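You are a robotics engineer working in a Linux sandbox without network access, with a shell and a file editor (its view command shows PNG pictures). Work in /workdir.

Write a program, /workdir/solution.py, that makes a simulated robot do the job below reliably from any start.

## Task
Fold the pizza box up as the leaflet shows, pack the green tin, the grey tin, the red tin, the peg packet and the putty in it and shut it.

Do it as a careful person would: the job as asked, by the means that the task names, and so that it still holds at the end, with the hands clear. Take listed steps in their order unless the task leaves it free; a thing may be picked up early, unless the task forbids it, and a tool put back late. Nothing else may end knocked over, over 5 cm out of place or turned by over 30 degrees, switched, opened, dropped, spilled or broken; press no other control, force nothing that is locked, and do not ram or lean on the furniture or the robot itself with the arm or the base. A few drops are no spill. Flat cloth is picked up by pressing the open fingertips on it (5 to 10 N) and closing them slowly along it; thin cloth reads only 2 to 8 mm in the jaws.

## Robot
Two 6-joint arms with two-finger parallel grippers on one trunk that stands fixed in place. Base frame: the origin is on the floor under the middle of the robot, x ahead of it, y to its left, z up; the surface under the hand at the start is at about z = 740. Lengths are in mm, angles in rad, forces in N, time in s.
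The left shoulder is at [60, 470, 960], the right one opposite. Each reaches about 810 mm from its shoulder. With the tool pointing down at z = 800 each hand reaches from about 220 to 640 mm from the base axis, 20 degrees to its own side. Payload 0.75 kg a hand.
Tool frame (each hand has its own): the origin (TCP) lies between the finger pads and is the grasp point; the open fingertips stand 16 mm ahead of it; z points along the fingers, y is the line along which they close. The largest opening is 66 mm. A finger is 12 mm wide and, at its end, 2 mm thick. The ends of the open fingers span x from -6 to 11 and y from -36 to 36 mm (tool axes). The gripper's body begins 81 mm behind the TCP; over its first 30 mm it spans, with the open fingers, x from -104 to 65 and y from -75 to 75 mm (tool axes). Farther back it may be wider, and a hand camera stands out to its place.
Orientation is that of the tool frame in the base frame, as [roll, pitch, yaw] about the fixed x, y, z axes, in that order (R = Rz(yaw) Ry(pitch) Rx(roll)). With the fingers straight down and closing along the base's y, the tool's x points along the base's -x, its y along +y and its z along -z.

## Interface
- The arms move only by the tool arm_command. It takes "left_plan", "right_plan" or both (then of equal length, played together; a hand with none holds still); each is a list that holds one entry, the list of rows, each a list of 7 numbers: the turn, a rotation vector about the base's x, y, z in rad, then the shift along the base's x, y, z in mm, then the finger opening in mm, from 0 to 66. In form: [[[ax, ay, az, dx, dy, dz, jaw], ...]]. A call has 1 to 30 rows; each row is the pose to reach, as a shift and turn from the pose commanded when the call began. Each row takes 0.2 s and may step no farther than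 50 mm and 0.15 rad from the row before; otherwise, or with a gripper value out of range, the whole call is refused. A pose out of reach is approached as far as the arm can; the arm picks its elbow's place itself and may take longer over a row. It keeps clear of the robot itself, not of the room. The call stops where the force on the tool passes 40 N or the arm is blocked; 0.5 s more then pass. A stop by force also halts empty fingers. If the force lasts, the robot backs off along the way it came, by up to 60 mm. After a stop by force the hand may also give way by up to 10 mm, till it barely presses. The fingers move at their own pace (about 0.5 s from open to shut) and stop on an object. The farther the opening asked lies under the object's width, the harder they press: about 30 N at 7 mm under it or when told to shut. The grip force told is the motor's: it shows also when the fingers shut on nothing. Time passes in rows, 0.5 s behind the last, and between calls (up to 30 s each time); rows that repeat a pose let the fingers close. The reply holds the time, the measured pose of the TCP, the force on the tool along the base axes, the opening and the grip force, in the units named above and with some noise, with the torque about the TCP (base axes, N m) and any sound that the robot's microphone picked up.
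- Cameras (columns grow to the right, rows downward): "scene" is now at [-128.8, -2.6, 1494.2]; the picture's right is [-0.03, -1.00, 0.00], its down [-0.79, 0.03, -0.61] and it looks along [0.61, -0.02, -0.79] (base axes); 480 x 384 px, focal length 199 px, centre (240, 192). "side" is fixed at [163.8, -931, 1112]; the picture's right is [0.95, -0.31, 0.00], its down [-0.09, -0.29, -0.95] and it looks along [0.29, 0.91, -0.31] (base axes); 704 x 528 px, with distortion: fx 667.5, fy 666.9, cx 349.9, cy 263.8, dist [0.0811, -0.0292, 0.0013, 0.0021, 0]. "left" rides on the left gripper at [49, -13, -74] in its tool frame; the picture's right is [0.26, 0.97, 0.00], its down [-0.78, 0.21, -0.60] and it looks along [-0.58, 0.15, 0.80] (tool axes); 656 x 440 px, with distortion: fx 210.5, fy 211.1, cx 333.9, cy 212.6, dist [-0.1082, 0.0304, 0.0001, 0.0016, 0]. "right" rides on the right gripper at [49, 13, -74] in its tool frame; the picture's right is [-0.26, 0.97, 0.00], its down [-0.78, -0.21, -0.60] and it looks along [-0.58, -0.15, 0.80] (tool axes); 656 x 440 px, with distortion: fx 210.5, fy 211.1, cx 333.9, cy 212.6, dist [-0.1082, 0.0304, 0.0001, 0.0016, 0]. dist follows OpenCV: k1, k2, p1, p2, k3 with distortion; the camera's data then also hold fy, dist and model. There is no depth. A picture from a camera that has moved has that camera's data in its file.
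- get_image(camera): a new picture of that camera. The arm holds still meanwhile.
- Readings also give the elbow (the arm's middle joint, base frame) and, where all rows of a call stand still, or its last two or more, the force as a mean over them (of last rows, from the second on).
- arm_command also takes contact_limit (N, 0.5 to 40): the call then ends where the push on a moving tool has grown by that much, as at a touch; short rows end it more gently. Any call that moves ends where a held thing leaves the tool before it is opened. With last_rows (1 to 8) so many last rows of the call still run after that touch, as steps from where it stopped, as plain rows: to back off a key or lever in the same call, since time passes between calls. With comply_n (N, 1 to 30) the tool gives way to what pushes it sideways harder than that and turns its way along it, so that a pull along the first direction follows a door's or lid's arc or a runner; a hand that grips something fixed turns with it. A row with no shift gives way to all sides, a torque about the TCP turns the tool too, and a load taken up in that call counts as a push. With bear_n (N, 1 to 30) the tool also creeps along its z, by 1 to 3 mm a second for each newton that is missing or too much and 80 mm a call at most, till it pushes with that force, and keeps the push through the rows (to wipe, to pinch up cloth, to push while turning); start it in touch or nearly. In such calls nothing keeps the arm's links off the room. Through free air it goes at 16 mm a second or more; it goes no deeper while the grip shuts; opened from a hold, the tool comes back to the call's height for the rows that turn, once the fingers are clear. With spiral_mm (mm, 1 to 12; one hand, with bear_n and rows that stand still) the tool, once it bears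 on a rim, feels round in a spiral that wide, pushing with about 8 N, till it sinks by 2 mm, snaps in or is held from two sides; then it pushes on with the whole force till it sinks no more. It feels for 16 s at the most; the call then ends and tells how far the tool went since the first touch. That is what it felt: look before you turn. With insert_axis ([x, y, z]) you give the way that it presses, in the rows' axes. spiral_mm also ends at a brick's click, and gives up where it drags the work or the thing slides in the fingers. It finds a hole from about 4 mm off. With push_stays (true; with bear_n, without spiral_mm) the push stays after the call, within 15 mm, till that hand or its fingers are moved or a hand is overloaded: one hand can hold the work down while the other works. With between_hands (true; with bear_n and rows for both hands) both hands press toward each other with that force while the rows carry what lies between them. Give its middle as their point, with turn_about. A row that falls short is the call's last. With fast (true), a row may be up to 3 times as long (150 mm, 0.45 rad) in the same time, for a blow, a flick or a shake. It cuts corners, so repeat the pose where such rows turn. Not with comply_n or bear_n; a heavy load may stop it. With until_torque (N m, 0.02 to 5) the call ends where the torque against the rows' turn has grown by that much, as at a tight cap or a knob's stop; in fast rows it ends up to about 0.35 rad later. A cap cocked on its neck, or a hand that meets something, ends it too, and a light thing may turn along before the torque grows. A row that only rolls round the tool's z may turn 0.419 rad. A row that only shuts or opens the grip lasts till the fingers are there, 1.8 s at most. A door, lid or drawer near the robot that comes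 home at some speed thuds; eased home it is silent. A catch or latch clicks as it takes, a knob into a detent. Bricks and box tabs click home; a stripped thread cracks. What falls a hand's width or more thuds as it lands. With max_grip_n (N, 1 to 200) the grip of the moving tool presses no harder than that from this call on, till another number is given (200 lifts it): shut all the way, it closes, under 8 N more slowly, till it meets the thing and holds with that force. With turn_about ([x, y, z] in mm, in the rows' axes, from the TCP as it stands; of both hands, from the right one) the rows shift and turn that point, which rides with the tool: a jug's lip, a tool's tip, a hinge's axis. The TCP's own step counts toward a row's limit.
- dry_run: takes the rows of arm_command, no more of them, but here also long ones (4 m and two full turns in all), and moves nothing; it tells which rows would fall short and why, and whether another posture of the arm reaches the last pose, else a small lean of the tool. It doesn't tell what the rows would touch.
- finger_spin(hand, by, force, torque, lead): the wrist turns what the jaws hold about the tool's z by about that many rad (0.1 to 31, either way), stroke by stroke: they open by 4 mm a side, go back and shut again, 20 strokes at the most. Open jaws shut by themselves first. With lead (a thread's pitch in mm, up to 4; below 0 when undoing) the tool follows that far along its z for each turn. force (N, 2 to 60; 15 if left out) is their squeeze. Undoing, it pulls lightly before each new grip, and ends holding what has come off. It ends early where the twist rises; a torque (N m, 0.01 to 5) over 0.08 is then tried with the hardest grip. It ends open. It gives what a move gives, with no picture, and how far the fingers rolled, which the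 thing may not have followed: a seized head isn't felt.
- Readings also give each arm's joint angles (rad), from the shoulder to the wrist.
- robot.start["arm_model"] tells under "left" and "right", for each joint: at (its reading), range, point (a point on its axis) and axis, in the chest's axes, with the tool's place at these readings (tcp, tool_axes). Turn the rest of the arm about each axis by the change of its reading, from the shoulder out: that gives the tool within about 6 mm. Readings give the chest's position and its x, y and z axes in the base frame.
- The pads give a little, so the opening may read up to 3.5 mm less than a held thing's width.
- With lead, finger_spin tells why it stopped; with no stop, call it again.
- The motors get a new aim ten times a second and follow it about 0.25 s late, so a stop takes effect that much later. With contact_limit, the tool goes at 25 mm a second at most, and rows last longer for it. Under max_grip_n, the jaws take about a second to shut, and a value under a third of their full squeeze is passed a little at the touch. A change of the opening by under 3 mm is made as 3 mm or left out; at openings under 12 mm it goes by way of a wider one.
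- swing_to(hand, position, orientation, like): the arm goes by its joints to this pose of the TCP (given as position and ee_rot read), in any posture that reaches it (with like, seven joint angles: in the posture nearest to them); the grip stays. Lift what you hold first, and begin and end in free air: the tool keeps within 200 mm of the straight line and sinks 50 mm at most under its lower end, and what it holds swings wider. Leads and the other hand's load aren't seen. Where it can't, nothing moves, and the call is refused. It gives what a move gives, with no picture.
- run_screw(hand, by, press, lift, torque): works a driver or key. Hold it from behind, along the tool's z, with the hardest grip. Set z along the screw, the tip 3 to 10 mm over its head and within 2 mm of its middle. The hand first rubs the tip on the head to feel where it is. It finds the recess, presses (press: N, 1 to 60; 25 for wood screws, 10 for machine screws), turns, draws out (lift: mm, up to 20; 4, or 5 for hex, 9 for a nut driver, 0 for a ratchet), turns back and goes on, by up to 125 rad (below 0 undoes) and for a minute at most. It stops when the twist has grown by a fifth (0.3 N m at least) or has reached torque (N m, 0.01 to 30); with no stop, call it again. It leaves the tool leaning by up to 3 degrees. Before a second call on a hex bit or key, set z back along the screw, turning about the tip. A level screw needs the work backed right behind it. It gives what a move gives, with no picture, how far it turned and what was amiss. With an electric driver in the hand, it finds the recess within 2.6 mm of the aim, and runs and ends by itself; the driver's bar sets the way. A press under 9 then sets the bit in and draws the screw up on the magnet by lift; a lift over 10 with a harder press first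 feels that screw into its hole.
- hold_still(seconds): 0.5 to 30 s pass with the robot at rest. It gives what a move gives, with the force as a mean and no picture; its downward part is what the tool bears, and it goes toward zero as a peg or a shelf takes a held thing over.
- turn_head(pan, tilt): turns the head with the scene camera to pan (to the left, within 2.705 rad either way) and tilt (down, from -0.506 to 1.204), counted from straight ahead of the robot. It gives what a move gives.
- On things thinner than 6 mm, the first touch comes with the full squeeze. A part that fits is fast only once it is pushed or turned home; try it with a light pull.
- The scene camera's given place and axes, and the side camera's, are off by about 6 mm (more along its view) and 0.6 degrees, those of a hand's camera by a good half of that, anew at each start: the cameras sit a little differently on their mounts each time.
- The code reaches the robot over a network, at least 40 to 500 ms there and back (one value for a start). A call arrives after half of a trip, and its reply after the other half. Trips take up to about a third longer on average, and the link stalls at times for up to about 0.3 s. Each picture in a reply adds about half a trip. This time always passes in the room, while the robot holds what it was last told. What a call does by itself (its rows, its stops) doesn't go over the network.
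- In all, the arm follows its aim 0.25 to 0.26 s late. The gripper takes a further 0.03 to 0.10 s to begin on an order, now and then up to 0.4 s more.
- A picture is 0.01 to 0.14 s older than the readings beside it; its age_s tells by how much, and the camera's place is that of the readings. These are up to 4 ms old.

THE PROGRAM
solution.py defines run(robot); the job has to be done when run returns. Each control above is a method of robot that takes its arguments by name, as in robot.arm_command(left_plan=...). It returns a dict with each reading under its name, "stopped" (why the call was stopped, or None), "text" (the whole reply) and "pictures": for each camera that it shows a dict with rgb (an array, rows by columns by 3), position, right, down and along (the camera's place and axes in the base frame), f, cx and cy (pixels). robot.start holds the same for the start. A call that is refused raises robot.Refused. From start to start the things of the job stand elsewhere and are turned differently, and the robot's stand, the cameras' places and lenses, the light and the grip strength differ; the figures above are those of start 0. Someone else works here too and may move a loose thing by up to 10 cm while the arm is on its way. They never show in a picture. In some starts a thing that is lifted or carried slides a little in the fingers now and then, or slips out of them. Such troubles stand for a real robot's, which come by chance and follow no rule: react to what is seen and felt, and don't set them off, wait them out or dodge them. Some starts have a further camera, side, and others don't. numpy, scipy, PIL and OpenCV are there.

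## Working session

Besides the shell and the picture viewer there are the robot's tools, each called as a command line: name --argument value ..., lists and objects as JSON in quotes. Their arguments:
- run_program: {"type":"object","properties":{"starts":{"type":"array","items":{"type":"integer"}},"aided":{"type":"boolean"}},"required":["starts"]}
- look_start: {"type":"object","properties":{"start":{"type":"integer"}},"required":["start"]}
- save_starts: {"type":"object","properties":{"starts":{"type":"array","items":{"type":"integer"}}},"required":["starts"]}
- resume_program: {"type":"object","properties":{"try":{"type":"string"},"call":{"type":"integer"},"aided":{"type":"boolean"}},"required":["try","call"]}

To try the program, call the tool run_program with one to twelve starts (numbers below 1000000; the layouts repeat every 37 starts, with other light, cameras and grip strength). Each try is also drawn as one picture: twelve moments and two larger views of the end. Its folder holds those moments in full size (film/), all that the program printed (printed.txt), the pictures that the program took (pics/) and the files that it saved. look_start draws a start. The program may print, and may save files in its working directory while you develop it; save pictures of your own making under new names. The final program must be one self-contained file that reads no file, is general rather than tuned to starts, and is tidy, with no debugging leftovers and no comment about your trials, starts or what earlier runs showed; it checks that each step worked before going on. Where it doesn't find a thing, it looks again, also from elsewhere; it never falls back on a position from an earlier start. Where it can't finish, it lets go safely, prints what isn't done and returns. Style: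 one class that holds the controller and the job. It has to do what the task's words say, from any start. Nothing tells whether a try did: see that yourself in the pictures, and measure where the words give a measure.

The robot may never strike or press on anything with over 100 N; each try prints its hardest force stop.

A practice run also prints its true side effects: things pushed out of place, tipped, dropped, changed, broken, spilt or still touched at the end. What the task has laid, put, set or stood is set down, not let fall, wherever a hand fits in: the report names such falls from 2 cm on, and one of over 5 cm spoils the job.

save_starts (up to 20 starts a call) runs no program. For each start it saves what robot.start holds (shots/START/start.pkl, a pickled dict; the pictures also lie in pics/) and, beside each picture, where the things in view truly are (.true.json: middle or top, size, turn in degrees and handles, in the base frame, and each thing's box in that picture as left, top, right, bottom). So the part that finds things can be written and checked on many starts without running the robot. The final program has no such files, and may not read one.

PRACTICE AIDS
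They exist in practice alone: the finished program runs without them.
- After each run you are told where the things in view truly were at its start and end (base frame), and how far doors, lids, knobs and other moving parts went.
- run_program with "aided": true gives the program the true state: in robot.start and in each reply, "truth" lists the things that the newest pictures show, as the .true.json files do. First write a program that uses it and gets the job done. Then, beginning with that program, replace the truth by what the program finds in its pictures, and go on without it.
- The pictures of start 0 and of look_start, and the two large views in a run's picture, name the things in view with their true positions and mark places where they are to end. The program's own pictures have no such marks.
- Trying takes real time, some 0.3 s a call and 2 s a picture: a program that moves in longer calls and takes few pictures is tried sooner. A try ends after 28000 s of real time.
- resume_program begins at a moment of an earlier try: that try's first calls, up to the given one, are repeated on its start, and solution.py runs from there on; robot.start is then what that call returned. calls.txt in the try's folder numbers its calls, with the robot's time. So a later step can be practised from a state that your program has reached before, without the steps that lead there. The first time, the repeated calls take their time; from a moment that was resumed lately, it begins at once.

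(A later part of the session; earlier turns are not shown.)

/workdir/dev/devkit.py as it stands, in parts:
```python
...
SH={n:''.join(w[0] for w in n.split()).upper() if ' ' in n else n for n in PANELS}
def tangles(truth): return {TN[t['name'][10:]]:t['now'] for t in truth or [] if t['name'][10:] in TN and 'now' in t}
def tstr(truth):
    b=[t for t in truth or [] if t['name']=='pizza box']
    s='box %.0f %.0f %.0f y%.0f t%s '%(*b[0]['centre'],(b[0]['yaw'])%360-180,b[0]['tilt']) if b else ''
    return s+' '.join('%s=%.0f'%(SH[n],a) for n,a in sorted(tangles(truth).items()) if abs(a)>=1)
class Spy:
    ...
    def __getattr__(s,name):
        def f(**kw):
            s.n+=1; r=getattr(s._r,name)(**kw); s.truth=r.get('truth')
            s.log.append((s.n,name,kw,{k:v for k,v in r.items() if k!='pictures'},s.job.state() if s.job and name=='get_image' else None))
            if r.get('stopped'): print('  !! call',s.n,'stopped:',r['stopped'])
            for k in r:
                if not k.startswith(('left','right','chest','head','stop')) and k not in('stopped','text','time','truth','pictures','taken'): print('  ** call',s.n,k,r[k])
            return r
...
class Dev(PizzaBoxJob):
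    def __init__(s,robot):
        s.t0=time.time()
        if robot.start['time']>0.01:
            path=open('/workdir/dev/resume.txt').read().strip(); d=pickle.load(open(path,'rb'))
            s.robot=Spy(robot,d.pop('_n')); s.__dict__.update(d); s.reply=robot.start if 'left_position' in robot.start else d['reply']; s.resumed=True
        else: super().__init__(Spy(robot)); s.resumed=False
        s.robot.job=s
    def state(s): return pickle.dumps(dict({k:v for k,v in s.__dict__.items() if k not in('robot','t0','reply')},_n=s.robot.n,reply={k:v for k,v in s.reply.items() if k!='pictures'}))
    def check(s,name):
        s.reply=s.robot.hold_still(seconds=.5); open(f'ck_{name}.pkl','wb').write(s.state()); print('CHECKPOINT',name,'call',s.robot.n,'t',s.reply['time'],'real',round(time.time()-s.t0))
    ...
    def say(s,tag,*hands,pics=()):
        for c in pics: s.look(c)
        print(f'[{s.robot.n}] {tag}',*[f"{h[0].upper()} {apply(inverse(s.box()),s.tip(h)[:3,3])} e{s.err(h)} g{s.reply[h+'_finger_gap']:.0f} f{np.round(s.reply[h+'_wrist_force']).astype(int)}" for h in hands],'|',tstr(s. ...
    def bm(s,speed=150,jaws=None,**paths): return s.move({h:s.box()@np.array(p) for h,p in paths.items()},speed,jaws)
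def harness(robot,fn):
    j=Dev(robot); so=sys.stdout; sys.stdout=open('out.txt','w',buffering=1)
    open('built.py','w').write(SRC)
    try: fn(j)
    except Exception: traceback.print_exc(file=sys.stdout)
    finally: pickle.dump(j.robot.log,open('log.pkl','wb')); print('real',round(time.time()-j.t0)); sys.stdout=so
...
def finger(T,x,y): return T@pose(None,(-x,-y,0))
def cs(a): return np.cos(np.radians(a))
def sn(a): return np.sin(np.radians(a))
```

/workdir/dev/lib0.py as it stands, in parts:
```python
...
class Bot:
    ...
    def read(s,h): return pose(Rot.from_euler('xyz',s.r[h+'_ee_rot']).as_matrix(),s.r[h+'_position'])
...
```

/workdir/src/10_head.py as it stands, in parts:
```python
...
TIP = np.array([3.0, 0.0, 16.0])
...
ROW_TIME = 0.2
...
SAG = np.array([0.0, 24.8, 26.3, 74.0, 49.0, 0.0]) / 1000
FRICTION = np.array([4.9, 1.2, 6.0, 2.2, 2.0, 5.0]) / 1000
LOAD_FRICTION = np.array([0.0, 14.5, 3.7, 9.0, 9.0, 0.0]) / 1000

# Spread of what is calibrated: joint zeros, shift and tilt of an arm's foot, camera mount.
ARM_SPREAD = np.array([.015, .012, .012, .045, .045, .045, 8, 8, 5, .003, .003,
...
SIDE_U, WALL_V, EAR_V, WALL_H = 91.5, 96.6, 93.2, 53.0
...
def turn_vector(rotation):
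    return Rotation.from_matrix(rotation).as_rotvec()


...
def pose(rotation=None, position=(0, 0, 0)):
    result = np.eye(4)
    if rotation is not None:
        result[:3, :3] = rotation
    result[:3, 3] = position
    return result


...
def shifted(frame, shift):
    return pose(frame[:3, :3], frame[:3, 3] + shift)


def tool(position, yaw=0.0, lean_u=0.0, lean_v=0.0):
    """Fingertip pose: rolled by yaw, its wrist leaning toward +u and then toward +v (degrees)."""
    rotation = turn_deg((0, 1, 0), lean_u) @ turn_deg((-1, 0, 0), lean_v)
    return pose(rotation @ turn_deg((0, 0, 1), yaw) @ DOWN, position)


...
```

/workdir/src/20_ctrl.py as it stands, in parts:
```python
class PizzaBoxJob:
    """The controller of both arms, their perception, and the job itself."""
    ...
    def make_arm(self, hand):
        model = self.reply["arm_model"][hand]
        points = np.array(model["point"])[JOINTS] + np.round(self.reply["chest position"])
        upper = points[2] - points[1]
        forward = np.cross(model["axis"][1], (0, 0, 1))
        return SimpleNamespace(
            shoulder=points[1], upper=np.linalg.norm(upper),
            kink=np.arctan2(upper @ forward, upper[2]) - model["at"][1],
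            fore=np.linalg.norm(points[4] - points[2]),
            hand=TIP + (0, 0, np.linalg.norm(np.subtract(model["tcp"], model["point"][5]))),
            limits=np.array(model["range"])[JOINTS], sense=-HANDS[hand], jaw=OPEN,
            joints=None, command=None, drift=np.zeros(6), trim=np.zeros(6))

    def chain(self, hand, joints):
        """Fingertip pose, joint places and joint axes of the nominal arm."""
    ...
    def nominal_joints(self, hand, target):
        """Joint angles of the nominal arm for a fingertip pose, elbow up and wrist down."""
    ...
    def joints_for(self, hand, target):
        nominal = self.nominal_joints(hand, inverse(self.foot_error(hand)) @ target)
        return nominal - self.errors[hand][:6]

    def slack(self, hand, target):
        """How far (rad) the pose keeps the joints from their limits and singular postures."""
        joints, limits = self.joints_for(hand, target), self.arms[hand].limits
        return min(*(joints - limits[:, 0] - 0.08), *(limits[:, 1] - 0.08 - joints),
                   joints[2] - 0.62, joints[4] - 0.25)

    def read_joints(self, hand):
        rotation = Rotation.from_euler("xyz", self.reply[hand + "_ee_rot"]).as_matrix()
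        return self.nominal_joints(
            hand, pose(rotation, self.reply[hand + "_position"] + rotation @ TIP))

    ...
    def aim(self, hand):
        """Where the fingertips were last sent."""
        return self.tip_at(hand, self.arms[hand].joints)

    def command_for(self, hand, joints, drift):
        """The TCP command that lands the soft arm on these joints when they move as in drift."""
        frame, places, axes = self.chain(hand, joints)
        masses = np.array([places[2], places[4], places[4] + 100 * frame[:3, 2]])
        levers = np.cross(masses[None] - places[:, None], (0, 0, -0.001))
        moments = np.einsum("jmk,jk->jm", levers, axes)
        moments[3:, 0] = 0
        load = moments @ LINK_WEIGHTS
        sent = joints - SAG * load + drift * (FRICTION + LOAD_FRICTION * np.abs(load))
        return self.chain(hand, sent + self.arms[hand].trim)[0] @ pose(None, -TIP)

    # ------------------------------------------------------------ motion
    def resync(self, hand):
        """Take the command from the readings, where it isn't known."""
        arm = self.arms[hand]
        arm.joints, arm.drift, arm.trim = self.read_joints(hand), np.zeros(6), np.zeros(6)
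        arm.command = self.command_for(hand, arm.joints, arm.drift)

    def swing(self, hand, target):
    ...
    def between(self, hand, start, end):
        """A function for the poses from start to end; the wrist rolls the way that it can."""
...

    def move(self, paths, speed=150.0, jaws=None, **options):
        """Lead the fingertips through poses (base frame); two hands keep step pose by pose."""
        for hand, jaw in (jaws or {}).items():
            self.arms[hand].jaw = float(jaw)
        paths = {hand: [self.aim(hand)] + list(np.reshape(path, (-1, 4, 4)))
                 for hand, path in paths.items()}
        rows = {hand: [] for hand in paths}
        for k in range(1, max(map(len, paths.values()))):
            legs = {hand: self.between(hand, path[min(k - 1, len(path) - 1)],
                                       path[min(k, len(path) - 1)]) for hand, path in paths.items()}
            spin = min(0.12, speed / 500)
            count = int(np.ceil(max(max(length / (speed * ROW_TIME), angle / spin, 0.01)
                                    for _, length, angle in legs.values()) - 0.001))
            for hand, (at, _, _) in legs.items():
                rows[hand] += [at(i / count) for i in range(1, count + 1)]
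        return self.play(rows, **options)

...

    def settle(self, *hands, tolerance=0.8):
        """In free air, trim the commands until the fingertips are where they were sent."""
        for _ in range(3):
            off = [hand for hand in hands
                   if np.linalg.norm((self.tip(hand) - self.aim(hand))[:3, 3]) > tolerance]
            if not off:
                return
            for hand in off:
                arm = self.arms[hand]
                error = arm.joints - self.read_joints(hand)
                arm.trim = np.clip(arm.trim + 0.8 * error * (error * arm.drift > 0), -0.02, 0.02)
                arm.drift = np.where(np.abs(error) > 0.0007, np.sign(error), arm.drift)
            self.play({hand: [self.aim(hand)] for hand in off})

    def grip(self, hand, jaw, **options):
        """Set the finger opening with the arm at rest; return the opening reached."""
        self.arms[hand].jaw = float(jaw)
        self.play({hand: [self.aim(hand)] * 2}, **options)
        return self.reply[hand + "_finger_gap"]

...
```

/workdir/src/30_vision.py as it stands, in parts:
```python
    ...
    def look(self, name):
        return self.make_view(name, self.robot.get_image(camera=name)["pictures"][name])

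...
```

```bash
cd /workdir && python3 - <<'EOF'
s=open('dev/devkit.py').read()
s=s.replace("s.job.state() if s.job and name=='get_image' else None","s.job.state() if s.job else None")
s=s.replace("'%s=%.0f'%(SH[n],a) for n,a in sorted(tangles(truth).items()) if abs(a)>=1","'%s=%.*f'%(SH[n],abs(a)<10,a) for n,a in sorted(tangles(truth).items()) if abs(a)>=.3")
open('dev/devkit.py','w').write(s)
EOF
cat > solution.py <<'EOF'
import sys; sys.path.insert(0,'/workdir/dev')
from devkit import *
def exp(j):
    H=lambda w:finger(tool((-50,10,w),90,-10,-15),5.3,0)
    j.bm(jaws=dict(right=0),right=H(60)); j.bm(60,right=H(9)); j.bm(30,right=H(2)); j.bm(30,right=shifted(H(-3),(0,-4,0))); j.look('side'); j.say('hold','right')
    R=54
    def F(r,a,dw=0,g=66): return finger(tool((SIDE_U+r*cs(a),20,r*sn(a)+dw),-90,6,35),5.3,g/2+.3)
    j.bm(left=F(R+5,0,60)); j.bm(60,left=F(R+5,0,6)); j.bm(20,left=F(R+5,0,-2.5)); j.say('down','left')
    j.grip('left',36); j.say('in','left','right')
    for a0,a1,d0,d1,sp in((0,3,10,10,5),(3,5,10,10,5),(5,7,10,10,5),(7,10,10,10,10),(10,25,10,9,25),(25,45,9,7,25),(45,70,7,9,25),(70,90,9,15,25)):
        j.bm(sp,left=[F(R-d,a,-1.5,36) for a,d in zip(np.linspace(a0,a1,4)[1:],np.linspace(d0,d1,4)[1:])]); j.say('up%d'%a1,'left')
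    j.look('side'); j.check('up')
    j.bm(40,left=F(R+15,35,0,36)); j.say('rel'); j.bm(left=F(R+15,0,70)); j.say('rel')
    j.robot.hold_still(seconds=5); j.say('later',pics=['side'])
def run(robot): harness(robot,exp)
EOF
```

```text
(no output)
```

resume_program --try "005_start2" --call 21 --aided true

```text
start 2: the program ran to its end; ended at 70 s after 23 calls; force stops 0; side effects: pz box is still touched; picture: runs/009_start2/film.png
truly, at the start (base frame, mm): pizza box middle [361.0, -26.0, 741.0], turned -178.0 degrees; green tin middle [562.0, 15.0, 752.0], turned 104.0 degrees; pizza box inside top [361.0, -28.0, 743.0], turned -178.0 degrees; grey tin middle [579.0, 99.0, 752.0], turned 154.0 degrees; red tin middle [635.0, 72.0, 752.0], turned 96.0 degrees; peg packet middle [601.0, -87.0, 749.0], turned 168.0 degrees; putty middle [592.0, -183.0, 750.0], turned 64.0 degrees; pizza box inner wall middle [354.0, 156.0, 741.0], turned to -0.0 degrees (shut 90.0, open 0.0); pizza box wall top middle [355.0, 127.0, 741.0], turned to -0.0 degrees (shut 90.0, open 0.0); pizza box front wall middle [356.0, 97.0, 741.0], turned to -0.0 degrees (shut 90.0, open 0.0); pizza box right front ear middle [238.0, 92.0, 741.0], turned to -0.0 degrees (shut 90.0, open 0.0); pizza box back wall middle [366.0, -149.0, 741.0], turned to -0.0 degrees (shut 90.0, open 0.0); pizza box right back ear middle [248.0, -153.0, 741.0], turned to 0.0 degrees (shut 90.0, open 0.0); pizza box left front ear middle [474.0, 101.0, 741.0], turned to -0.0 degrees (shut 90.0, open 0.0); pizza box right side middle [243.0, -31.0, 741.0], turned to 0.0 degrees (shut 90.0, open 0.0); pizza box lid middle [371.0, -267.0, 741.0], turned to 0.0 degrees (shut 90.0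, open 0.0)
truly, at the end (base frame, mm): pizza box middle [362.0, -22.0, 741.0], turned -177.0 degrees; green tin middle [562.0, 15.0, 752.0], turned 104.0 degrees; pizza box inside top [362.0, -24.0, 743.0], turned -177.0 degrees; grey tin middle [579.0, 99.0, 752.0], turned 154.0 degrees; red tin middle [635.0, 72.0, 752.0], turned 96.0 degrees; peg packet middle [601.0, -87.0, 749.0], turned 168.0 degrees; putty middle [592.0, -183.0, 750.0], turned 64.0 degrees; pizza box right side middle [244.0, -29.0, 742.0], turned to 0.1 degrees (shut 90.0, open 0.0); pizza box left side middle [480.0, -16.0, 742.0], turned to 0.2 degrees (shut 90.0, open 0.0); pizza box front wall middle [355.0, 101.0, 742.0], turned to 0.0 degrees (shut 90.0, open 0.0); pizza box right front ear middle [237.0, 94.0, 742.0], turned to 0.1 degrees (shut 90.0, open 0.0); pizza box left front ear middle [473.0, 107.0, 742.0], turned to 0.0 degrees (shut 90.0, open 0.0); pizza box back wall middle [369.0, -145.0, 742.0], turned to 0.0 degrees (shut 90.0, open 0.0); pizza box wall top middle [353.0, 131.0, 742.0], turned to -0.0 degrees (shut 90.0, open 0.0); pizza box right back ear middle [251.0, -151.0, 742.0], turned to 0.1 degrees (shut 90.0, open 0.0); pizza box left back ear middle [486.0, -138.0, 742.0], turned to 0.1 degrees (shut 90.0, open 0.0)
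truly, parts that move: pizza box inner wall turns from 90 (shut) to 0 (open) degrees: -0 at the start, -0 to -0 on the way, -0 at the end; pizza box wall top turns from 90 (shut) to 0 (open) degrees: -0 at the start, -0 to -0 on the way, -0 at the end; pizza box front wall turns from 90 (shut) to 0 (open) degrees: -0 at the start, -0 to -0 on the way, 0 at the end; pizza box right front ear turns from 90 (shut) to 0 (open) degrees: -0 at the start, -0 to 0.1 on the way, 0.1 at the end; pizza box back wall turns from 90 (shut) to 0 (open) degrees: -0 at the start, -0 to -0 on the way, 0 at the end; pizza box right back ear turns from 90 (shut) to 0 (open) degrees: 0 at the start, 0 to 0.1 on the way, 0.1 at the end; pizza box left front ear turns from 90 (shut) to 0 (open) degrees: -0 at the start, -0 to -0 on the way, 0 at the end; pizza box right side turns from 90 (shut) to 0 (open) degrees: 0 at the start, 0 to 0.1 on the way, 0.1 at the end
```

```bash
cd /workdir && ./o
```

```text
== /workdir/runs/009_start2
[26] hold R [-52.9  17.9   4.2] e[-2.6  6.8  5.8] g0 f[-2  2 12] | box 363 -24 741 y2 t0 
[29] down L [118.7  15.3   6.7] e[ 1.  -0.4  2.7] g66 f[-8  7  6] | box 363 -24 741 y2 t0 
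[30] in L [126.7  20.3   5.3] e[9.  4.6 1.3] g36 f[-7  8  2] R [-53.4  18.5   4.4] e[-3.2  7.4  6. ] g0 f[-2  2 10] | box 362 -23 741 y3 t0 FS=0.6
[31] up3 L [126.2  20.5   7.8] e[8.6 4.8 2.1] g36 f[13 -8 -6] | box 362 -23 741 y3 t0 FS=3.0
[32] up5 L [126.2  21.    7.9] e[8.8 5.4 0.7] g36 f[14 -9 -5] | box 362 -23 741 y3 t0 FS=3.1
[33] up7 L [125.9  21.8   9.4] e[8.6 6.1 0.6] g36 f[10 -6 -4] | box 362 -22 741 y3 t0 FS=4.8
[34] up10 L [125.5  22.3  10.1] e[ 8.6  6.6 -0.9] g36 f[15 -8 -6] | box 362 -22 742 y3 t0 FS=5.6
[35] up25 L [114.   15.3  22.5] e[-0.4 -0.4  0. ] g36 f[ 9 -7 -4] | box 362 -22 741 y3 t0 
[36] up45 L [106.9  15.2  37.1] e[ 0.  -0.5  0.4] g36 f[ 9 -8 -4] | box 362 -22 741 y3 t0 
[37] up70 L [90.5 15.7 46.8] e[1.5 0.  1.1] g36 f[ 8 -7 -4] | box 362 -22 741 y3 t0 
[38] up90 L [74.4 15.6 43. ] e[ 0.8 -0.1  0.6] g36 f[ 8 -7 -4] | box 362 -22 741 y3 t0 
CHECKPOINT up call 40 t 59.8 real 36
[41] rel | box 362 -22 741 y3 t0 
[42] rel | box 362 -22 741 y3 t0 
[44] later | box 362 -22 741 y3 t0 
real 45
```

```bash
cd /workdir && cat > solution.py <<'EOF'
import sys; sys.path.insert(0,'/workdir/dev')
from devkit import *
def exp(j):
    for (pl,yl,ul,vl),(pr,yr,ur,vr) in ((((20,60),-50,-10,15),((0,-230),50,0,-5)),(((120,185),-90,20,25),((130,-355),90,-25,10))):
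        L=lambda d:finger(tool(np.r_[pl,0]+d,yl,ul,vl),5.3,0); Rr=lambda d:finger(tool(np.r_[pr,0]+d,yr,ur,vr),5.3,0)
        w0=2.8 if pl[0]<100 else 0
        j.bm(jaws=dict(right=0,left=0),left=L((0,0,50)),right=Rr((0,0,50)))
        for d in [(0,0,8),(0,0,4),(0,0,-2),(0,0,-5),(5,0,-5),(-5,0,-5),(0,0,-5),(0,5,-5),(0,-5,-5),(0,0,-5),(0,0,-8),(0,0,-3),(0,0,8),(0,0,40)]:
            d=np.array(d)+(0,0,w0); j.bm(30 if d[2]<6 else 80,left=[L(d)]*3,right=[Rr(d)]*3)
def run(robot): harness(robot,exp)
EOF
cat > tmp/kp2.py <<'EOF'
import sys; sys.path.insert(0,'/workdir/dev')
from devkit import *
np.set_printoptions(precision=2)
L=pickle.load(open(sorted(glob.glob('/workdir/runs/010*'))[-1]+'/log.pkl','rb'))
for h in HANDS:
    X=[];Y=[]
    for e in L:
        j=PizzaBoxJob.__new__(PizzaBoxJob); j.__dict__.update(pickle.loads(e[4])); j.reply=r=e[3]
        if r['stopped']: continue
        q=j.read_joints(h); a=j.arms[h]; T,P,A=j.chain(h,q); tcp=r[h+'_position']
        qc=j.nominal_joints(h,a.command@pose(None,TIP)); q0=j.nominal_joints(h,j.command_for(h,q,0*q)@pose(None,TIP))
        F=np.array(r.get(h+'_mean force',r[h+'_wrist_force'])); N=np.array(r[h+'_wrist_torque'])
        tau=np.array([A[k]@(np.cross((T[:3,3]-P[k])/1000,F)) for k in range(6)])
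        X.append((q0-qc)*1000);Y.append(tau)
        print(h[0],e[0],'dq',np.round(X[-1]),'e',np.round((q-a.joints)*1000),'tau',np.round(tau,1),'F',np.round(F,1),'N',N)
EOF
```

```text
(no output)
```

resume_program --try "005_start2" --call 21 --aided true

```text
start 2: the program ran to its end; ended at 76 s after 30 calls; force stops 0; side effects: none; picture: runs/010_start2/film.png
truly, at the start (base frame, mm): pizza box middle [361.0, -26.0, 741.0], turned -178.0 degrees; green tin middle [562.0, 15.0, 752.0], turned 104.0 degrees; pizza box inside top [361.0, -28.0, 743.0], turned -178.0 degrees; grey tin middle [579.0, 99.0, 752.0], turned 154.0 degrees; red tin middle [635.0, 72.0, 752.0], turned 96.0 degrees; peg packet middle [601.0, -87.0, 749.0], turned 168.0 degrees; putty middle [592.0, -183.0, 750.0], turned 64.0 degrees; pizza box inner wall middle [354.0, 156.0, 741.0], turned to -0.0 degrees (shut 90.0, open 0.0); pizza box wall top middle [355.0, 127.0, 741.0], turned to -0.0 degrees (shut 90.0, open 0.0); pizza box front wall middle [356.0, 97.0, 741.0], turned to -0.0 degrees (shut 90.0, open 0.0); pizza box right front ear middle [238.0, 92.0, 741.0], turned to -0.0 degrees (shut 90.0, open 0.0); pizza box back wall middle [366.0, -149.0, 741.0], turned to -0.0 degrees (shut 90.0, open 0.0); pizza box right back ear middle [248.0, -153.0, 741.0], turned to 0.0 degrees (shut 90.0, open 0.0); pizza box left front ear middle [474.0, 101.0, 741.0], turned to -0.0 degrees (shut 90.0, open 0.0); pizza box right side middle [243.0, -31.0, 741.0], turned to 0.0 degrees (shut 90.0, open 0.0); pizza box lid middle [371.0, -267.0, 741.0], turned to 0.0 degrees (shut 90.0, open 0.0)
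truly, at the end (base frame, mm): pizza box middle [365.0, -26.0, 741.0], turned -178.0 degrees; green tin middle [562.0, 15.0, 752.0], turned 104.0 degrees; pizza box inside top [365.0, -28.0, 743.0], turned -178.0 degrees; grey tin middle [579.0, 99.0, 752.0], turned 154.0 degrees; red tin middle [635.0, 72.0, 752.0], turned 96.0 degrees; peg packet middle [601.0, -87.0, 749.0], turned 168.0 degrees; putty middle [592.0, -183.0, 750.0], turned 64.0 degrees; pizza box left front ear middle [478.0, 101.0, 742.0], turned to 0.0 degrees (shut 90.0, open 0.0); pizza box left lid wing middle [482.0, -266.0, 742.0], turned to 0.2 degrees (shut 90.0, open 0.0); pizza box lid flap middle [378.0, -380.0, 742.0], turned to 0.1 degrees (shut 90.0, open 0.0); pizza box inner wall middle [358.0, 157.0, 742.0], turned to -0.0 degrees (shut 90.0, open 0.0); pizza box wall top middle [359.0, 127.0, 742.0], turned to -0.0 degrees (shut 90.0, open 0.0); pizza box front wall middle [360.0, 97.0, 742.0], turned to 0.0 degrees (shut 90.0, open 0.0); pizza box lid middle [374.0, -267.0, 741.0], turned to 0.0 degrees (shut 90.0, open 0.0); pizza box left side middle [483.0, -21.0, 742.0], turned to 0.0 degrees (shut 90.0, open 0.0); anchor locker middle [557.0, 370.0, 747.0], turned -90.0 degrees
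truly, parts that move: pizza box inner wall turns from 90 (shut) to 0 (open) degrees: -0 at the start, -0 to -0 on the way, -0 at the end; pizza box wall top turns from 90 (shut) to 0 (open) degrees: -0 at the start, -0 to -0 on the way, -0 at the end; pizza box front wall turns from 90 (shut) to 0 (open) degrees: -0 at the start, -0 to -0 on the way, 0 at the end; pizza box right front ear turns from 90 (shut) to 0 (open) degrees: -0 at the start, -0 to -0 on the way, -0 at the end; pizza box back wall turns from 90 (shut) to 0 (open) degrees: -0 at the start, -0 to -0 on the way, -0 at the end; pizza box right back ear turns from 90 (shut) to 0 (open) degrees: 0 at the start, 0 to 0 on the way, 0 at the end; pizza box left front ear turns from 90 (shut) to 0 (open) degrees: -0 at the start, -0 to -0 on the way, 0 at the end; pizza box right side turns from 90 (shut) to 0 (open) degrees: 0 at the start, 0 to 0 on the way, 0 at the end
```

```bash
cd /workdir && ./o; python3 tmp/kp2.py | grep '^l'
```

```text
== /workdir/runs/010_start2
real 46
l 22 dq [ -4. -20.  18.   4.   3.  -3.] e [ 1. -6. 10.  2.  0.  2.] tau [-0.2  0.1  1.9 -0.1  1.3 -0. ] F [-3.7  5.6  2. ] N [ 0.06  0.09 -0.06]
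l 23 dq [  0. -13.  -5.  -2.   2.   1.] e [ 2.  1.  3.  1. -0. -4.] tau [ 0.  -0.8 -0.1  0.   0.2 -0. ] F [-0.8  1.   2.1] N [ 0.06  0.08 -0.08]
l 24 dq [ -0. -16.  -1.  -1.   6.  -0.] e [ 1. -2.  3.  2.  4. -5.] tau [-0.3 -0.6  0.4 -0.1  0.4 -0. ] F [-1.2  2.4  2.1] N [ 0.04  0.04 -0.05]
l 25 dq [  1. -19.   6.  -2.   9.   4.] e [ 2. -5.  1.  0.  6. -1.] tau [ 0.2 -1.2  1.4  0.   1.3 -0. ] F [-4.8  5.8  5.3] N [0.12 0.13 0.01]
l 26 dq [  0. -23.   5.   2.  14.  -1.] e [ 1. -9. -2.  4. 12. -6.] tau [-0.  -2.2  2.  -0.   1.9 -0. ] F [-6.9  9.1  8.7] N [0.13 0.07 0.  ]
l 27 dq [  7. -23.   4.   7.  10.  -5.] e [  2.  -9.  -3.   9.  12. -10.] tau [ 0.6 -1.5  1.5  0.1  1.5  0. ] F [-6.1  6.1  6.2] N [-0.04 -0.03  0.05]
l 28 dq [-13.   8. -15.  -0.   7.  -6.] e [-8. -6. -8. -2.  5. -1.] tau [-0.9 -0.6 -2.5 -0.2 -1.5 -0. ] F [ 6.  -5.2 -2.1] N [ 0.01  0.04 -0.05]
l 29 dq [  3. -24.   7.   2.   2.  -4.] e [ -2. -10.  -0.   4.   4.  -9.] tau [ 0.4 -1.8  1.8  0.1  1.7 -0. ] F [-6.6  7.5  7.3] N [-0.03 -0.05  0.05]
l 30 dq [  8.  10. -20.  -2.   9.   6.] e [  4.  -4. -12.  -0.   7.   1.] tau [ 0.3 -1.2 -2.6  0.1 -1.5  0. ] F [ 3.9 -6.  -0.6] N [ 0.04 -0.01 -0.05]
l 31 dq [-11. -24.   7.   1.   1.  -7.] e [ -6. -10.   0.  -2.   4.  -2.] tau [-0.8 -3.   1.7 -0.2  2.  -0. ] F [-6.2 10.5 10.4] N [ 0.02 -0.01 -0.04]
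l 32 dq [ 4.  5. -8. -6. -4.  8.] e [-1. -9. -1. -4. -7.  3.] tau [ 0.3 -1.2 -2.8  0.1 -1.6  0. ] F [ 4.4 -6.6 -0.9] N [0.03 0.01 0.02]
l 33 dq [  2. -29.   1.   4.   0.  -2.] e [ -3. -15.   0.   7.  -2.  -7.] tau [ 0.1 -4.7 -0.6  0.1  0.8  0. ] F [-4.5  5.4 11.6] N [0.15 0.09 0.01]
l 34 dq [  2.   8.  -5.   1. -10.  -4.] e [-3. -6.  2.  2. -8. -6.] tau [ 0.1 -0.8 -2.3  0.1 -1.3  0. ] F [ 4.  -5.5 -1.2] N [-0.01  0.07 -0.01]
l 35 dq [ 1. 12. -1. -0. -9. -4.] e [-3. -2.  6. -1. -6.  1.] tau [-0.1  0.5 -1.8 -0.  -1.4  0. ] F [ 4.8 -5.8 -3.9] N [-0.09 -0.07 -0.03]
l 36 dq [-2. 12.  9.  4. -4. -6.] e [-3. -2.  1.  2. -2. -1.] tau [-0.1  1.9  1.  -0.   0.2 -0. ] F [ 0.2 -0.1 -3.6] N [-0.05 -0.07 -0.03]
l 37 dq [ -1. -15.   9.  -5.  -7.   5.] e [-6. -1.  2. -2. -5. -0.] tau [ 0.9  0.7  2.5 -0.4  1.9  0. ] F [-8.2  3.8  1.4] N [ 0.06 -0.06  0.04]
l 38 dq [ -1. -19.   6.  -8.   4.  11.] e [-6. -4. -1. -5.  2.  6.] tau [ 0.7  0.2  1.9 -0.3  1.6  0. ] F [-6.7  3.3  2.5] N [ 0.12  0.11 -0.03]
l 39 dq [ -1. -15.   3.  -7.   6.  10.] e [-6. -0. -4. -4.  4.  5.] tau [ 0.7  0.3  2.  -0.3  1.7  0. ] F [-7.   3.3  2.5] N [ 0.11  0.09 -0.03]
l 40 dq [ -1. -20.   7.  -6.   1.   8.] e [-6. -5. -0. -3. -2.  3.] tau [ 0.2 -0.4  1.  -0.2  1.2  0. ] F [-4.3  2.7  2.9] N [ 0.11  0.07 -0.02]
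l 41 dq [ -1. -24.   5.  -5.   7.   9.] e [-6. -9. -2. -2.  5.  4.] tau [ 0.2 -1.3  1.5 -0.2  2.   0. ] F [-7.2  4.7  6.2] N [ 0.14 -0.02  0.03]
l 42 dq [  1. -24.  11.   3.  14.  -1.] e [ -4. -10.   4.   0.  16.   4.] tau [ 0.9 -2.   2.4 -0.1  3.4  0. ] F [-12.3   6.7   9.7] N [ 0.02 -0.02  0.01]
l 43 dq [-17.   6. -11.   1.   0.   3.] e [-12.  -8.  -4.   4.  -2.  -2.] tau [-1.8 -1.4 -3.   0.3 -2.1 -0. ] F [ 9.6 -2.7 -1.4] N [ 0.02 -0.01  0.08]
l 44 dq [ -2. -25.   9.  -0.   7.  -8.] e [ -7. -10.   2.  -3.  10.  -3.] tau [ 0.8 -1.3  2.  -0.1  2.6  0. ] F [-9.5  4.9  7.1] N [-0.01 -0.01  0.  ]
l 45 dq [ 6.  5. -8.  4.  3. -1.] e [ 2. -9. -1.  1.  1. -6.] tau [-0.6 -1.7 -3.1  0.7 -1.9 -0. ] F [ 8.4 -4.7 -0.7] N [0.06 0.07 0.02]
l 46 dq [-20. -27.  14.  -8.  18.  -5.] e [-15. -12.   6.  -9.  20.   0.] tau [ 0.2 -2.5  3.1 -0.5  4.2  0.1] F [-14.7  10.3  12.3] N [0.11 0.   0.07]
l 47 dq [ -1.   7. -11.  -3.  16.   8.] e [-6. -7. -4. -5. 14.  3.] tau [-1.2 -2.3 -2.   0.3 -0.7 -0. ] F [ 4.4 -0.3  2.8] N [ 0.15  0.19 -0.08]
l 48 dq [ -3. -27.   3.  -4.  21.   6.] e [ -8. -12.  -4.  -2.  19.   1.] tau [-0.1 -4.2  1.2  0.   3.3  0. ] F [-10.6   7.9  13.6] N [ 0.24 -0.03  0.03]
l 49 dq [-2. 11. -9.  2.  7. -4.] e [-7. -4. -2. -1.  9.  1.] tau [-0.7 -1.  -1.8  0.3 -1.2 -0. ] F [ 5.2 -2.2 -0.4] N [-0.03  0.09 -0.1 ]
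l 50 dq [-2. 14. -8. -2.  0. -3.] e [-6. -1. -1. -4.  2.  2.] tau [-1.1  0.3 -2.   0.1 -2.  -0. ] F [ 8.1 -3.3 -4. ] N [-0.02 -0.1   0.01]
l 51 dq [-5. 15. -2.  5. -8. -4.] e [-7.  0.  5.  2. -5.  1.] tau [-1.   0.4 -1.7  0.1 -1.8 -0. ] F [ 7.3 -3.  -3.5] N [-0.09 -0.1   0.02]
```

```bash
cd /workdir && python3 - <<'EOF'
s=open('src/10_head.py').read()
s=s.replace("""LOAD_FRICTION = np.array([0.0, 14.5, 3.7, 9.0, 9.0, 0.0]) / 1000
""","""LOAD_FRICTION = np.array([0.0, 14.5, 3.7, 9.0, 9.0, 0.0]) / 1000
STIFFNESS = np.array([100, 350, 330, 80, 100, 25]) * 1000.0  # N mm per rad
""")
open('src/10_head.py','w').write(s)
s=open('src/20_ctrl.py').read()
s=s.replace("drift=np.zeros(6), trim=np.zeros(6))","drift=np.zeros(6), trim=np.zeros(6), push=np.zeros(3))")
s=s.replace("""        sent = joints - SAG * load + drift * (FRICTION + LOAD_FRICTION * np.abs(load))
        return self.chain(hand, sent + self.arms[hand].trim)[0] @ pose(None, -TIP)
""","""        sent = joints - SAG * load + drift * (FRICTION + LOAD_FRICTION * np.abs(load))
        sent += self.arms[hand].trim + self.strain(hand, joints)
        return self.chain(hand, sent)[0] @ pose(None, -TIP)

    def strain(self, hand, joints):
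        \"\"\"How far the joints must be overdriven for the fingertips to push as wanted.\"\"\"
        frame, places, axes = self.chain(hand, joints)
        return np.cross(axes, frame[:3, 3] - places) @ self.arms[hand].push / STIFFNESS
""")
s=s.replace("""        arm.joints, arm.drift, arm.trim = self.read_joints(hand), np.zeros(6), np.zeros(6)
""","""        arm.joints, arm.drift, arm.trim = self.read_joints(hand), np.zeros(6), np.zeros(6)
        arm.push = np.zeros(3)
""")
a=s.index("    def move(self"); b=s.index("    def settle(")
s=s[:a]+'''    def move(self, paths, speed=150.0, jaws=None, pushes=None, **options):
        """Lead the fingertips through poses, pushing with the given forces there (base frame).
        Two hands keep step pose by pose."""
        for hand, jaw in (jaws or {}).items():
            self.arms[hand].jaw = float(jaw)
        stops = {}
        for hand, path in paths.items():
            path = np.reshape(path, (-1, 4, 4))
            forces = np.broadcast_to((pushes or {}).get(hand, 0.0), (len(path), 3))
            stops[hand] = [(self.aim(hand), self.arms[hand].push)] + list(zip(path, forces))
        rows = {hand: [] for hand in paths}
        for k in range(max(map(len, stops.values())) - 1):
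            ends = {hand: (path + path[-1:] * (k + 1))[k:k + 2] for hand, path in stops.items()}
            legs = {hand: self.between(hand, a[0], b[0]) for hand, (a, b) in ends.items()}
            spin = np.clip(speed / 500, 0.04, 0.12)
            count = max(max(length / (speed * ROW_TIME), angle / spin, 0.01,
                            np.linalg.norm(ends[hand][1][1] - ends[hand][0][1]) / 3)
                        for hand, (_, length, angle) in legs.items())
            for t in np.linspace(0, 1, int(np.ceil(count - 0.001)) + 1)[1:]:
                for hand, (a, b) in ends.items():
                    rows[hand].append((legs[hand][0](t), a[1] + (b[1] - a[1]) * t))
        return self.play(rows, **options)

    def play(self, rows, **options):
        """Send pairs of pose and push row by row; tell whether they all ran."""
        total = max(map(len, rows.values()))
        for first in range(0, total, 30):
            plans = {}
            for hand, poses in rows.items():
                arm, plan = self.arms[hand], []
                origin = arm.command
                for target, push in poses[first:first + 30]:
                    if self.slack(hand, target) < -0.2:
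                        raise RuntimeError(f"a pose is out of the {hand} arm's reach")
                    before = arm.joints + self.strain(hand, arm.joints)
                    arm.joints, arm.push = self.joints_for(hand, target), push
                    step = arm.joints + self.strain(hand, arm.joints) - before
                    arm.drift = np.clip(arm.drift + step / 0.0005, -1, 1)
                    arm.trim = arm.trim * np.exp(-np.abs(step).max() / 0.1)
                    arm.command = self.command_for(hand, arm.joints, arm.drift)
                    plan.append([*turn_vector(arm.command[:3, :3] @ origin[:3, :3].T).tolist(),
                                 *(arm.command[:3, 3] - origin[:3, 3]).tolist(), arm.jaw])
                plans[hand + "_plan"] = [plan]
            self.reply = self.robot.arm_command(**plans, **options)
            if self.reply["stopped"]:
                for hand in rows:
                    self.resync(hand)
                return False
        return True

    def rest(self, *hands, rows=1, **options):
        return self.play({hand: [(self.aim(hand), self.arms[hand].push)] * rows for hand in hands},
                         **options)

'''+s[b:]
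s=s.replace("self.play({hand: [self.aim(hand)] for hand in off})","self.rest(*off)")
s=s.replace("self.play({hand: [self.aim(hand)] * 2}, **options)","self.rest(hand, rows=2, **options)")
open('src/20_ctrl.py','w').write(s)
s=open('dev/devkit.py').read()
s=s.replace("""    def bm(s,speed=150,jaws=None,**paths): return s.move({h:s.box()@np.array(p) for h,p in paths.items()},speed,jaws)""",
"""    def bm(s,speed=150,jaws=None,fl=(0,0,0),fr=(0,0,0),**paths): return s.move({h:s.box()@np.array(p) for h,p in paths.items()},speed,jaws,dict(left=np.array(fl,float)@s.box()[:3,:3].T,right=np.array(fr,float)@s.box()[:3,:3].T))""")
s=s.replace("        s.robot.job=s\n","        s.robot.job=s\n        for a in s.arms.values(): a.__dict__.setdefault('push',np.zeros(3))\n")
open('dev/devkit.py','w').write(s)
EOF
cat > solution.py <<'EOF'
import sys; sys.path.insert(0,'/workdir/dev')
from devkit import *
def exp(j):
    H=lambda w:finger(tool((-50,10,w),90,-10,-15),5.3,0)
    j.bm(jaws=dict(right=0),right=H(60)); j.bm(60,right=H(9)); j.bm(30,right=H(2)); j.bm(30,right=H(2),fr=(2,0,-18)); j.look('side'); j.say('hold','right')
    R=53
    def F(r,a,dw=0,g=66): return finger(tool((SIDE_U+r*cs(a),20,r*sn(a)+dw),-90,6,35),5.3,g/2+.3)
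    j.bm(left=F(R+5,0,60)); j.bm(60,left=F(R+5,0,6)); j.bm(20,left=F(R+5,0,-2.5)); j.say('down','left')
    j.grip('left',50); j.say('in','left','right')
    j.bm(left=F(R-3,0,-1.5,50),fl=(-7,0,0)); j.say('press','left','right')
    for a0,a1,d0,d1,sp,f0,f1 in((0,5,3,3,8,7,7),(5,10,3,3,10,7,7),(10,17,3,3,25,7,7),(17,25,3,3,25,7,6),(25,45,3,4,25,6,3),(45,70,4,9,25,3,0),(70,90,9,15,25,0,0)):
        A=np.linspace(a0,a1,4)[1:]
        j.bm(sp,left=[F(R-d,a,-1,50) for a,d in zip(A,np.linspace(d0,d1,4)[1:])],fl=[(-f,0,0) for f in np.linspace(f0,f1,4)[1:]]); j.say('up%d'%a1,'left')
    j.look('side'); j.check('up')
    j.bm(40,left=F(R+15,35,0,50)); j.say('rel'); j.bm(left=F(R+15,0,70)); j.say('rel')
    j.robot.hold_still(seconds=5); j.say('later',pics=['side'])
def run(robot): harness(robot,exp)
EOF
```

```text
(no output)
```

resume_program --try "005_start2" --call 21 --aided true

```text
start 2: the program ran to its end; ended at 71 s after 23 calls; force stops 0; side effects: pz box is still touched; picture: runs/011_start2/film.png
truly, at the start (base frame, mm): pizza box middle [361.0, -26.0, 741.0], turned -178.0 degrees; green tin middle [562.0, 15.0, 752.0], turned 104.0 degrees; pizza box inside top [361.0, -28.0, 743.0], turned -178.0 degrees; grey tin middle [579.0, 99.0, 752.0], turned 154.0 degrees; red tin middle [635.0, 72.0, 752.0], turned 96.0 degrees; peg packet middle [601.0, -87.0, 749.0], turned 168.0 degrees; putty middle [592.0, -183.0, 750.0], turned 64.0 degrees; pizza box inner wall middle [354.0, 156.0, 741.0], turned to -0.0 degrees (shut 90.0, open 0.0); pizza box wall top middle [355.0, 127.0, 741.0], turned to -0.0 degrees (shut 90.0, open 0.0); pizza box front wall middle [356.0, 97.0, 741.0], turned to -0.0 degrees (shut 90.0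, open 0.0); pizza box right front ear middle [238.0, 92.0, 741.0], turned to -0.0 degrees (shut 90.0, open 0.0); pizza box back wall middle [366.0, -149.0, 741.0], turned to -0.0 degrees (shut 90.0, open 0.0); pizza box right back ear middle [248.0, -153.0, 741.0], turned to 0.0 degrees (shut 90.0, open 0.0); pizza box left front ear middle [474.0, 101.0, 741.0], turned to -0.0 degrees (shut 90.0, open 0.0); pizza box right side middle [243.0, -31.0, 741.0], turned to 0.0 degrees (shut 90.0, open 0.0); pizza box lid middle [371.0, -267.0, 741.0], turned to 0.0 degrees (shut 90.0, open 0.0)
truly, at the end (base frame, mm): pizza box middle [361.0, -24.0, 741.0], turned -177.0 degrees; green tin middle [562.0, 15.0, 752.0], turned 104.0 degrees; pizza box inside top [361.0, -26.0, 743.0], turned -177.0 degrees; grey tin middle [579.0, 99.0, 752.0], turned 154.0 degrees; red tin middle [635.0, 72.0, 752.0], turned 96.0 degrees; peg packet middle [601.0, -87.0, 749.0], turned 168.0 degrees; putty middle [592.0, -183.0, 750.0], turned 64.0 degrees; pizza box right side middle [243.0, -31.0, 742.0], turned to 0.1 degrees (shut 90.0, open 0.0); pizza box left side middle [479.0, -18.0, 742.0], turned to 0.0 degrees (shut 90.0, open 0.0); pizza box front wall middle [354.0, 99.0, 741.0], turned to 0.0 degrees (shut 90.0, open 0.0); pizza box right front ear middle [236.0, 92.0, 742.0], turned to 0.0 degrees (shut 90.0, open 0.0); pizza box left front ear middle [472.0, 105.0, 742.0], turned to 0.0 degrees (shut 90.0, open 0.0); pizza box wall top middle [352.0, 129.0, 742.0], turned to -0.0 degrees (shut 90.0, open 0.0); pizza box back wall middle [367.0, -147.0, 741.0], turned to 0.0 degrees (shut 90.0, open 0.0); pizza box right back ear middle [249.0, -153.0, 742.0], turned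 to 0.0 degrees (shut 90.0, open 0.0); pizza box left back ear middle [485.0, -140.0, 742.0], turned to 0.0 degrees (shut 90.0, open 0.0)
truly, parts that move: pizza box inner wall turns from 90 (shut) to 0 (open) degrees: -0 at the start, -0 to -0 on the way, -0 at the end; pizza box wall top turns from 90 (shut) to 0 (open) degrees: -0 at the start, -0 to -0 on the way, -0 at the end; pizza box front wall turns from 90 (shut) to 0 (open) degrees: -0 at the start, -0 to -0 on the way, 0 at the end; pizza box right front ear turns from 90 (shut) to 0 (open) degrees: -0 at the start, -0 to -0 on the way, 0 at the end; pizza box back wall turns from 90 (shut) to 0 (open) degrees: -0 at the start, -0 to -0 on the way, 0 at the end; pizza box right back ear turns from 90 (shut) to 0 (open) degrees: 0 at the start, 0 to 0 on the way, 0 at the end; pizza box left front ear turns from 90 (shut) to 0 (open) degrees: -0 at the start, -0 to -0 on the way, 0 at the end; pizza box right side turns from 90 (shut) to 0 (open) degrees: 0 at the start, 0 to 0.1 on the way, 0.1 at the end
```

```bash
cd /workdir && ./o
```

```text
== /workdir/runs/011_start2
[26] hold R [-53.4  17.    4. ] e[-3.2  1.9  0.7] g0 f[-2  3 15] | box 362 -25 741 y2 t0 
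[29] down L [118.7  14.4   6.8] e[ 2.  -1.2  2.8] g66 f[-3  2  2] | box 362 -25 741 y2 t0 
[30] in L [120.6  14.1   6.5] e[ 3.9 -1.5  2.5] g50 f[ 3 -2  0] R [-53.3  17.    4. ] e[-3.1  1.9  0.6] g0 f[-3  1 16] | box 362 -25 741 y2 t0 
[31] press L [119.   15.2   6.3] e[ 2.3 -0.5  2.2] g51 f[10 -2  4] R [-53.4  17.    4. ] e[-3.2  1.9  0.6] g0 f[-3  1 16] | box 362 -25 741 y2 t0 
[32] up5 L [118.   16.3  10.3] e[1.5 0.7 1.3] g51 f[16 -9 -5] | box 361 -25 741 y3 t0 FS=4.7
[33] up10 L [117.4  16.8  12.6] e[ 1.5  1.1 -0.7] g51 f[15 -7 -6] | box 361 -25 741 y3 t0 FS=7.3
[34] up17 L [116.   18.5  16.8] e[ 1.5  2.9 -2.5] g51 f[17 -7 -7] | box 361 -24 741 y3 t0 FS=12
[35] up25 L [97.2  7.5 22.9] e[-14.8  -8.2  -2.9] g50 f[ 8 -7 -4] | box 360 -24 741 y3 t0 
[36] up45 L [95.1 12.  38.7] e[-6.2 -3.7 -0.6] g50 f[ 9 -8 -4] | box 360 -24 741 y3 t0 
[37] up70 L [83.1 15.3 47.5] e[ 1.4 -0.4  1.5] g50 f[ 7 -6 -3] | box 360 -24 741 y3 t0 
[38] up90 L [68.  15.8 41.8] e[ 1.4  0.1 -0.9] g50 f[ 8 -7 -4] | box 360 -24 741 y3 t0 
CHECKPOINT up call 40 t 61.0 real 37
[41] rel | box 360 -24 741 y3 t0 
[42] rel | box 360 -24 741 y3 t0 
[44] later | box 361 -24 741 y3 t0 
real 49
```

```bash
cd /workdir && cat > solution.py <<'EOF'
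import sys; sys.path.insert(0,'/workdir/dev')
from devkit import *
def exp(j):
    H=lambda w:finger(tool((-50,10,w),90,-10,-15),5.3,0)
    j.bm(jaws=dict(right=0),right=H(60)); j.bm(60,right=H(9)); j.bm(30,right=H(2)); j.bm(30,right=H(2),fr=(4,0,-24)); j.look('side'); j.say('hold','right')
    R=53
    def F(r,a,dw=0,g=66): return finger(tool((SIDE_U+r*cs(a),20,r*sn(a)+dw),-90,6,35),5.3,g/2+.3)
    j.bm(left=F(R+5,0,60)); j.bm(60,left=F(R+5,0,6)); j.bm(20,left=F(R+5,0,-1),fl=(0,0,-3)); j.say('down','left')
    j.grip('left',50); j.say('in','left','right')
    j.bm(left=F(R-3,0,-1,50),fl=(-13,0,-3),right=H(2),fr=(10,0,-24)); j.say('press','left','right')
    for a in range(4,49,4):
        j.bm(12,left=F(R-3,a,0,50),fl=(-13,0,0)); j.say('up%d'%a,'left')
        if tangles(j.robot.truth)['far side']<a-20: break
    j.look('side'); j.check('up')
    j.bm(40,left=F(R+15,35,0,50)); j.say('rel'); j.bm(left=F(R+15,0,70)); j.say('rel')
    j.robot.hold_still(seconds=5); j.say('later',pics=['side'])
def run(robot): harness(robot,exp)
EOF
```

```text
(no output)
```

resume_program --try "005_start2" --call 21 --aided true

```text
start 2: the program ran to its end; ended at 69 s after 24 calls; force stops 0; side effects: pz box is still touched; picture: runs/012_start2/film.png
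truly, at the start (base frame, mm): pizza box middle [361.0, -26.0, 741.0], turned -178.0 degrees; green tin middle [562.0, 15.0, 752.0], turned 104.0 degrees; pizza box inside top [361.0, -28.0, 743.0], turned -178.0 degrees; grey tin middle [579.0, 99.0, 752.0], turned 154.0 degrees; red tin middle [635.0, 72.0, 752.0], turned 96.0 degrees; peg packet middle [601.0, -87.0, 749.0], turned 168.0 degrees; putty middle [592.0, -183.0, 750.0], turned 64.0 degrees; pizza box inner wall middle [354.0, 156.0, 741.0], turned to -0.0 degrees (shut 90.0, open 0.0); pizza box wall top middle [355.0, 127.0, 741.0], turned to -0.0 degrees (shut 90.0, open 0.0); pizza box front wall middle [356.0, 97.0, 741.0], turned to -0.0 degrees (shut 90.0, open 0.0); pizza box right front ear middle [238.0, 92.0, 741.0], turned to -0.0 degrees (shut 90.0, open 0.0); pizza box back wall middle [366.0, -149.0, 741.0], turned to -0.0 degrees (shut 90.0, open 0.0); pizza box right back ear middle [248.0, -153.0, 741.0], turned to 0.0 degrees (shut 90.0, open 0.0); pizza box left front ear middle [474.0, 101.0, 741.0], turned to -0.0 degrees (shut 90.0, open 0.0); pizza box right side middle [243.0, -31.0, 741.0], turned to 0.0 degrees (shut 90.0, open 0.0); pizza box lid middle [371.0, -267.0, 741.0], turned to 0.0 degrees (shut 90.0, open 0.0)
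truly, at the end (base frame, mm): pizza box middle [360.0, -30.0, 741.0], turned -177.0 degrees; green tin middle [562.0, 15.0, 752.0], turned 104.0 degrees; pizza box inside top [360.0, -31.0, 743.0], turned -177.0 degrees; grey tin middle [579.0, 99.0, 752.0], turned 154.0 degrees; red tin middle [635.0, 72.0, 752.0], turned 96.0 degrees; peg packet middle [601.0, -87.0, 749.0], turned 168.0 degrees; putty middle [592.0, -183.0, 750.0], turned 64.0 degrees; pizza box right side middle [242.0, -36.0, 742.0], turned to 0.3 degrees (shut 90.0, open 0.0); pizza box left side middle [478.0, -23.0, 742.0], turned to 1.3 degrees (shut 90.0, open 0.0); pizza box front wall middle [353.0, 93.0, 742.0], turned to 0.0 degrees (shut 90.0, open 0.0); pizza box left front ear middle [471.0, 99.0, 742.0], turned to -0.0 degrees (shut 90.0, open 0.0); pizza box right front ear middle [235.0, 86.0, 742.0], turned to 0.0 degrees (shut 90.0, open 0.0); pizza box back wall middle [367.0, -153.0, 741.0], turned to 0.0 degrees (shut 90.0, open 0.0); pizza box wall top middle [351.0, 123.0, 742.0], turned to -0.0 degrees (shut 90.0, open 0.0); pizza box right back ear middle [249.0, -159.0, 742.0], turned to 0.0 degrees (shut 90.0, open 0.0); pizza box left back ear middle [485.0, -145.0, 742.0], turned to 0.1 degrees (shut 90.0, open 0.0)
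truly, parts that move: pizza box inner wall turns from 90 (shut) to 0 (open) degrees: -0 at the start, -0 to -0 on the way, -0 at the end; pizza box wall top turns from 90 (shut) to 0 (open) degrees: -0 at the start, -0 to -0 on the way, -0 at the end; pizza box front wall turns from 90 (shut) to 0 (open) degrees: -0 at the start, -0 to 0.1 on the way, 0 at the end; pizza box right front ear turns from 90 (shut) to 0 (open) degrees: -0 at the start, -0 to -0 on the way, 0 at the end; pizza box back wall turns from 90 (shut) to 0 (open) degrees: -0 at the start, -0 to 0.1 on the way, 0 at the end; pizza box right back ear turns from 90 (shut) to 0 (open) degrees: 0 at the start, 0 to 0 on the way, 0 at the end; pizza box left front ear turns from 90 (shut) to 0 (open) degrees: -0 at the start, -0 to -0 on the way, -0 at the end; pizza box right side turns from 90 (shut) to 0 (open) degrees: 0 at the start, 0 to 0.4 on the way, 0.3 at the end
```

```bash
cd /workdir && ./o
```

```text
== /workdir/runs/012_start2
[26] hold R [-53.9  16.7   3.9] e[-3.7  1.5  0.6] g0 f[-4  3 21] | box 362 -25 741 y2 t0 
[29] down L [117.7  14.7   6.6] e[ 1.  -0.9  1.1] g66 f[-9  7  6] | box 362 -25 741 y2 t0 
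[30] in L [120.5  15.9   5.8] e[3.8 0.2 0.3] g50 f[-3  4  4] R [-53.9  16.6   3.9] e[-3.6  1.5  0.5] g0 f[-4  2 21] | box 362 -25 741 y2 t0 
[31] press L [119.   17.2   6.1] e[2.4 1.6 1.4] g51 f[13 -1  7] R [-49.8  16.    4.5] e[0.4 0.9 1.2] g0 f[-6  3  8] | box 362 -25 741 y2 t0 
[32] up4 L [114.3  18.9   9.7] e[-2.3  3.3  0.6] g51 f[18 -5 -5] | box 358 -26 741 y3 t0 FS=4.4
[33] up8 L [112.   19.1  10.1] e[-4.2  3.4 -2.5] g51 f[17 -5 -6] | box 356 -26 741 y4 t0 FS=4.5
[34] up12 L [111.1  18.3  11.3] e[-4.5  2.7 -4.8] g51 f[17 -5 -7] | box 355 -27 741 y3 t0 FS=5.8
[35] up16 L [110.2  18.   13.9] e[-4.5  2.4 -5.6] g51 f[18 -4 -6] | box 354 -27 742 y3 t0 FS=8.6
[36] up20 L [110.1  17.8  16.8] e[-3.6  2.2 -6. ] g51 f[18 -5 -6] | box 354 -27 742 y3 t0 FS=11
[37] up24 L [108.8  18.1  21.1] e[-3.5  2.4 -4.9] g51 f[20 -5 -8] | box 354 -27 742 y3 t0 FS=15 NS=0.3
[38] up28 L [108.2  18.5  23. ] e[-2.6  2.9 -6.1] g51 f[16 -4 -8] | box 354 -27 742 y4 t0 FS=17 NS=0.3
[39] up32 L [63.9 -8.9 26.9] e[-45.1 -24.6  -5.3] g50 f[ 6 -5 -4] | box 358 -29 741 y3 t0 FS=1.3 NS=0.4
CHECKPOINT up call 41 t 59.3 real 38
[42] rel | box 359 -29 741 y3 t0 FS=1.3 NS=0.3
[43] rel | box 359 -30 741 y3 t0 FS=1.3 NS=0.3
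[45] later | box 360 -30 741 y3 t0 FS=1.3 NS=0.3
real 50
```

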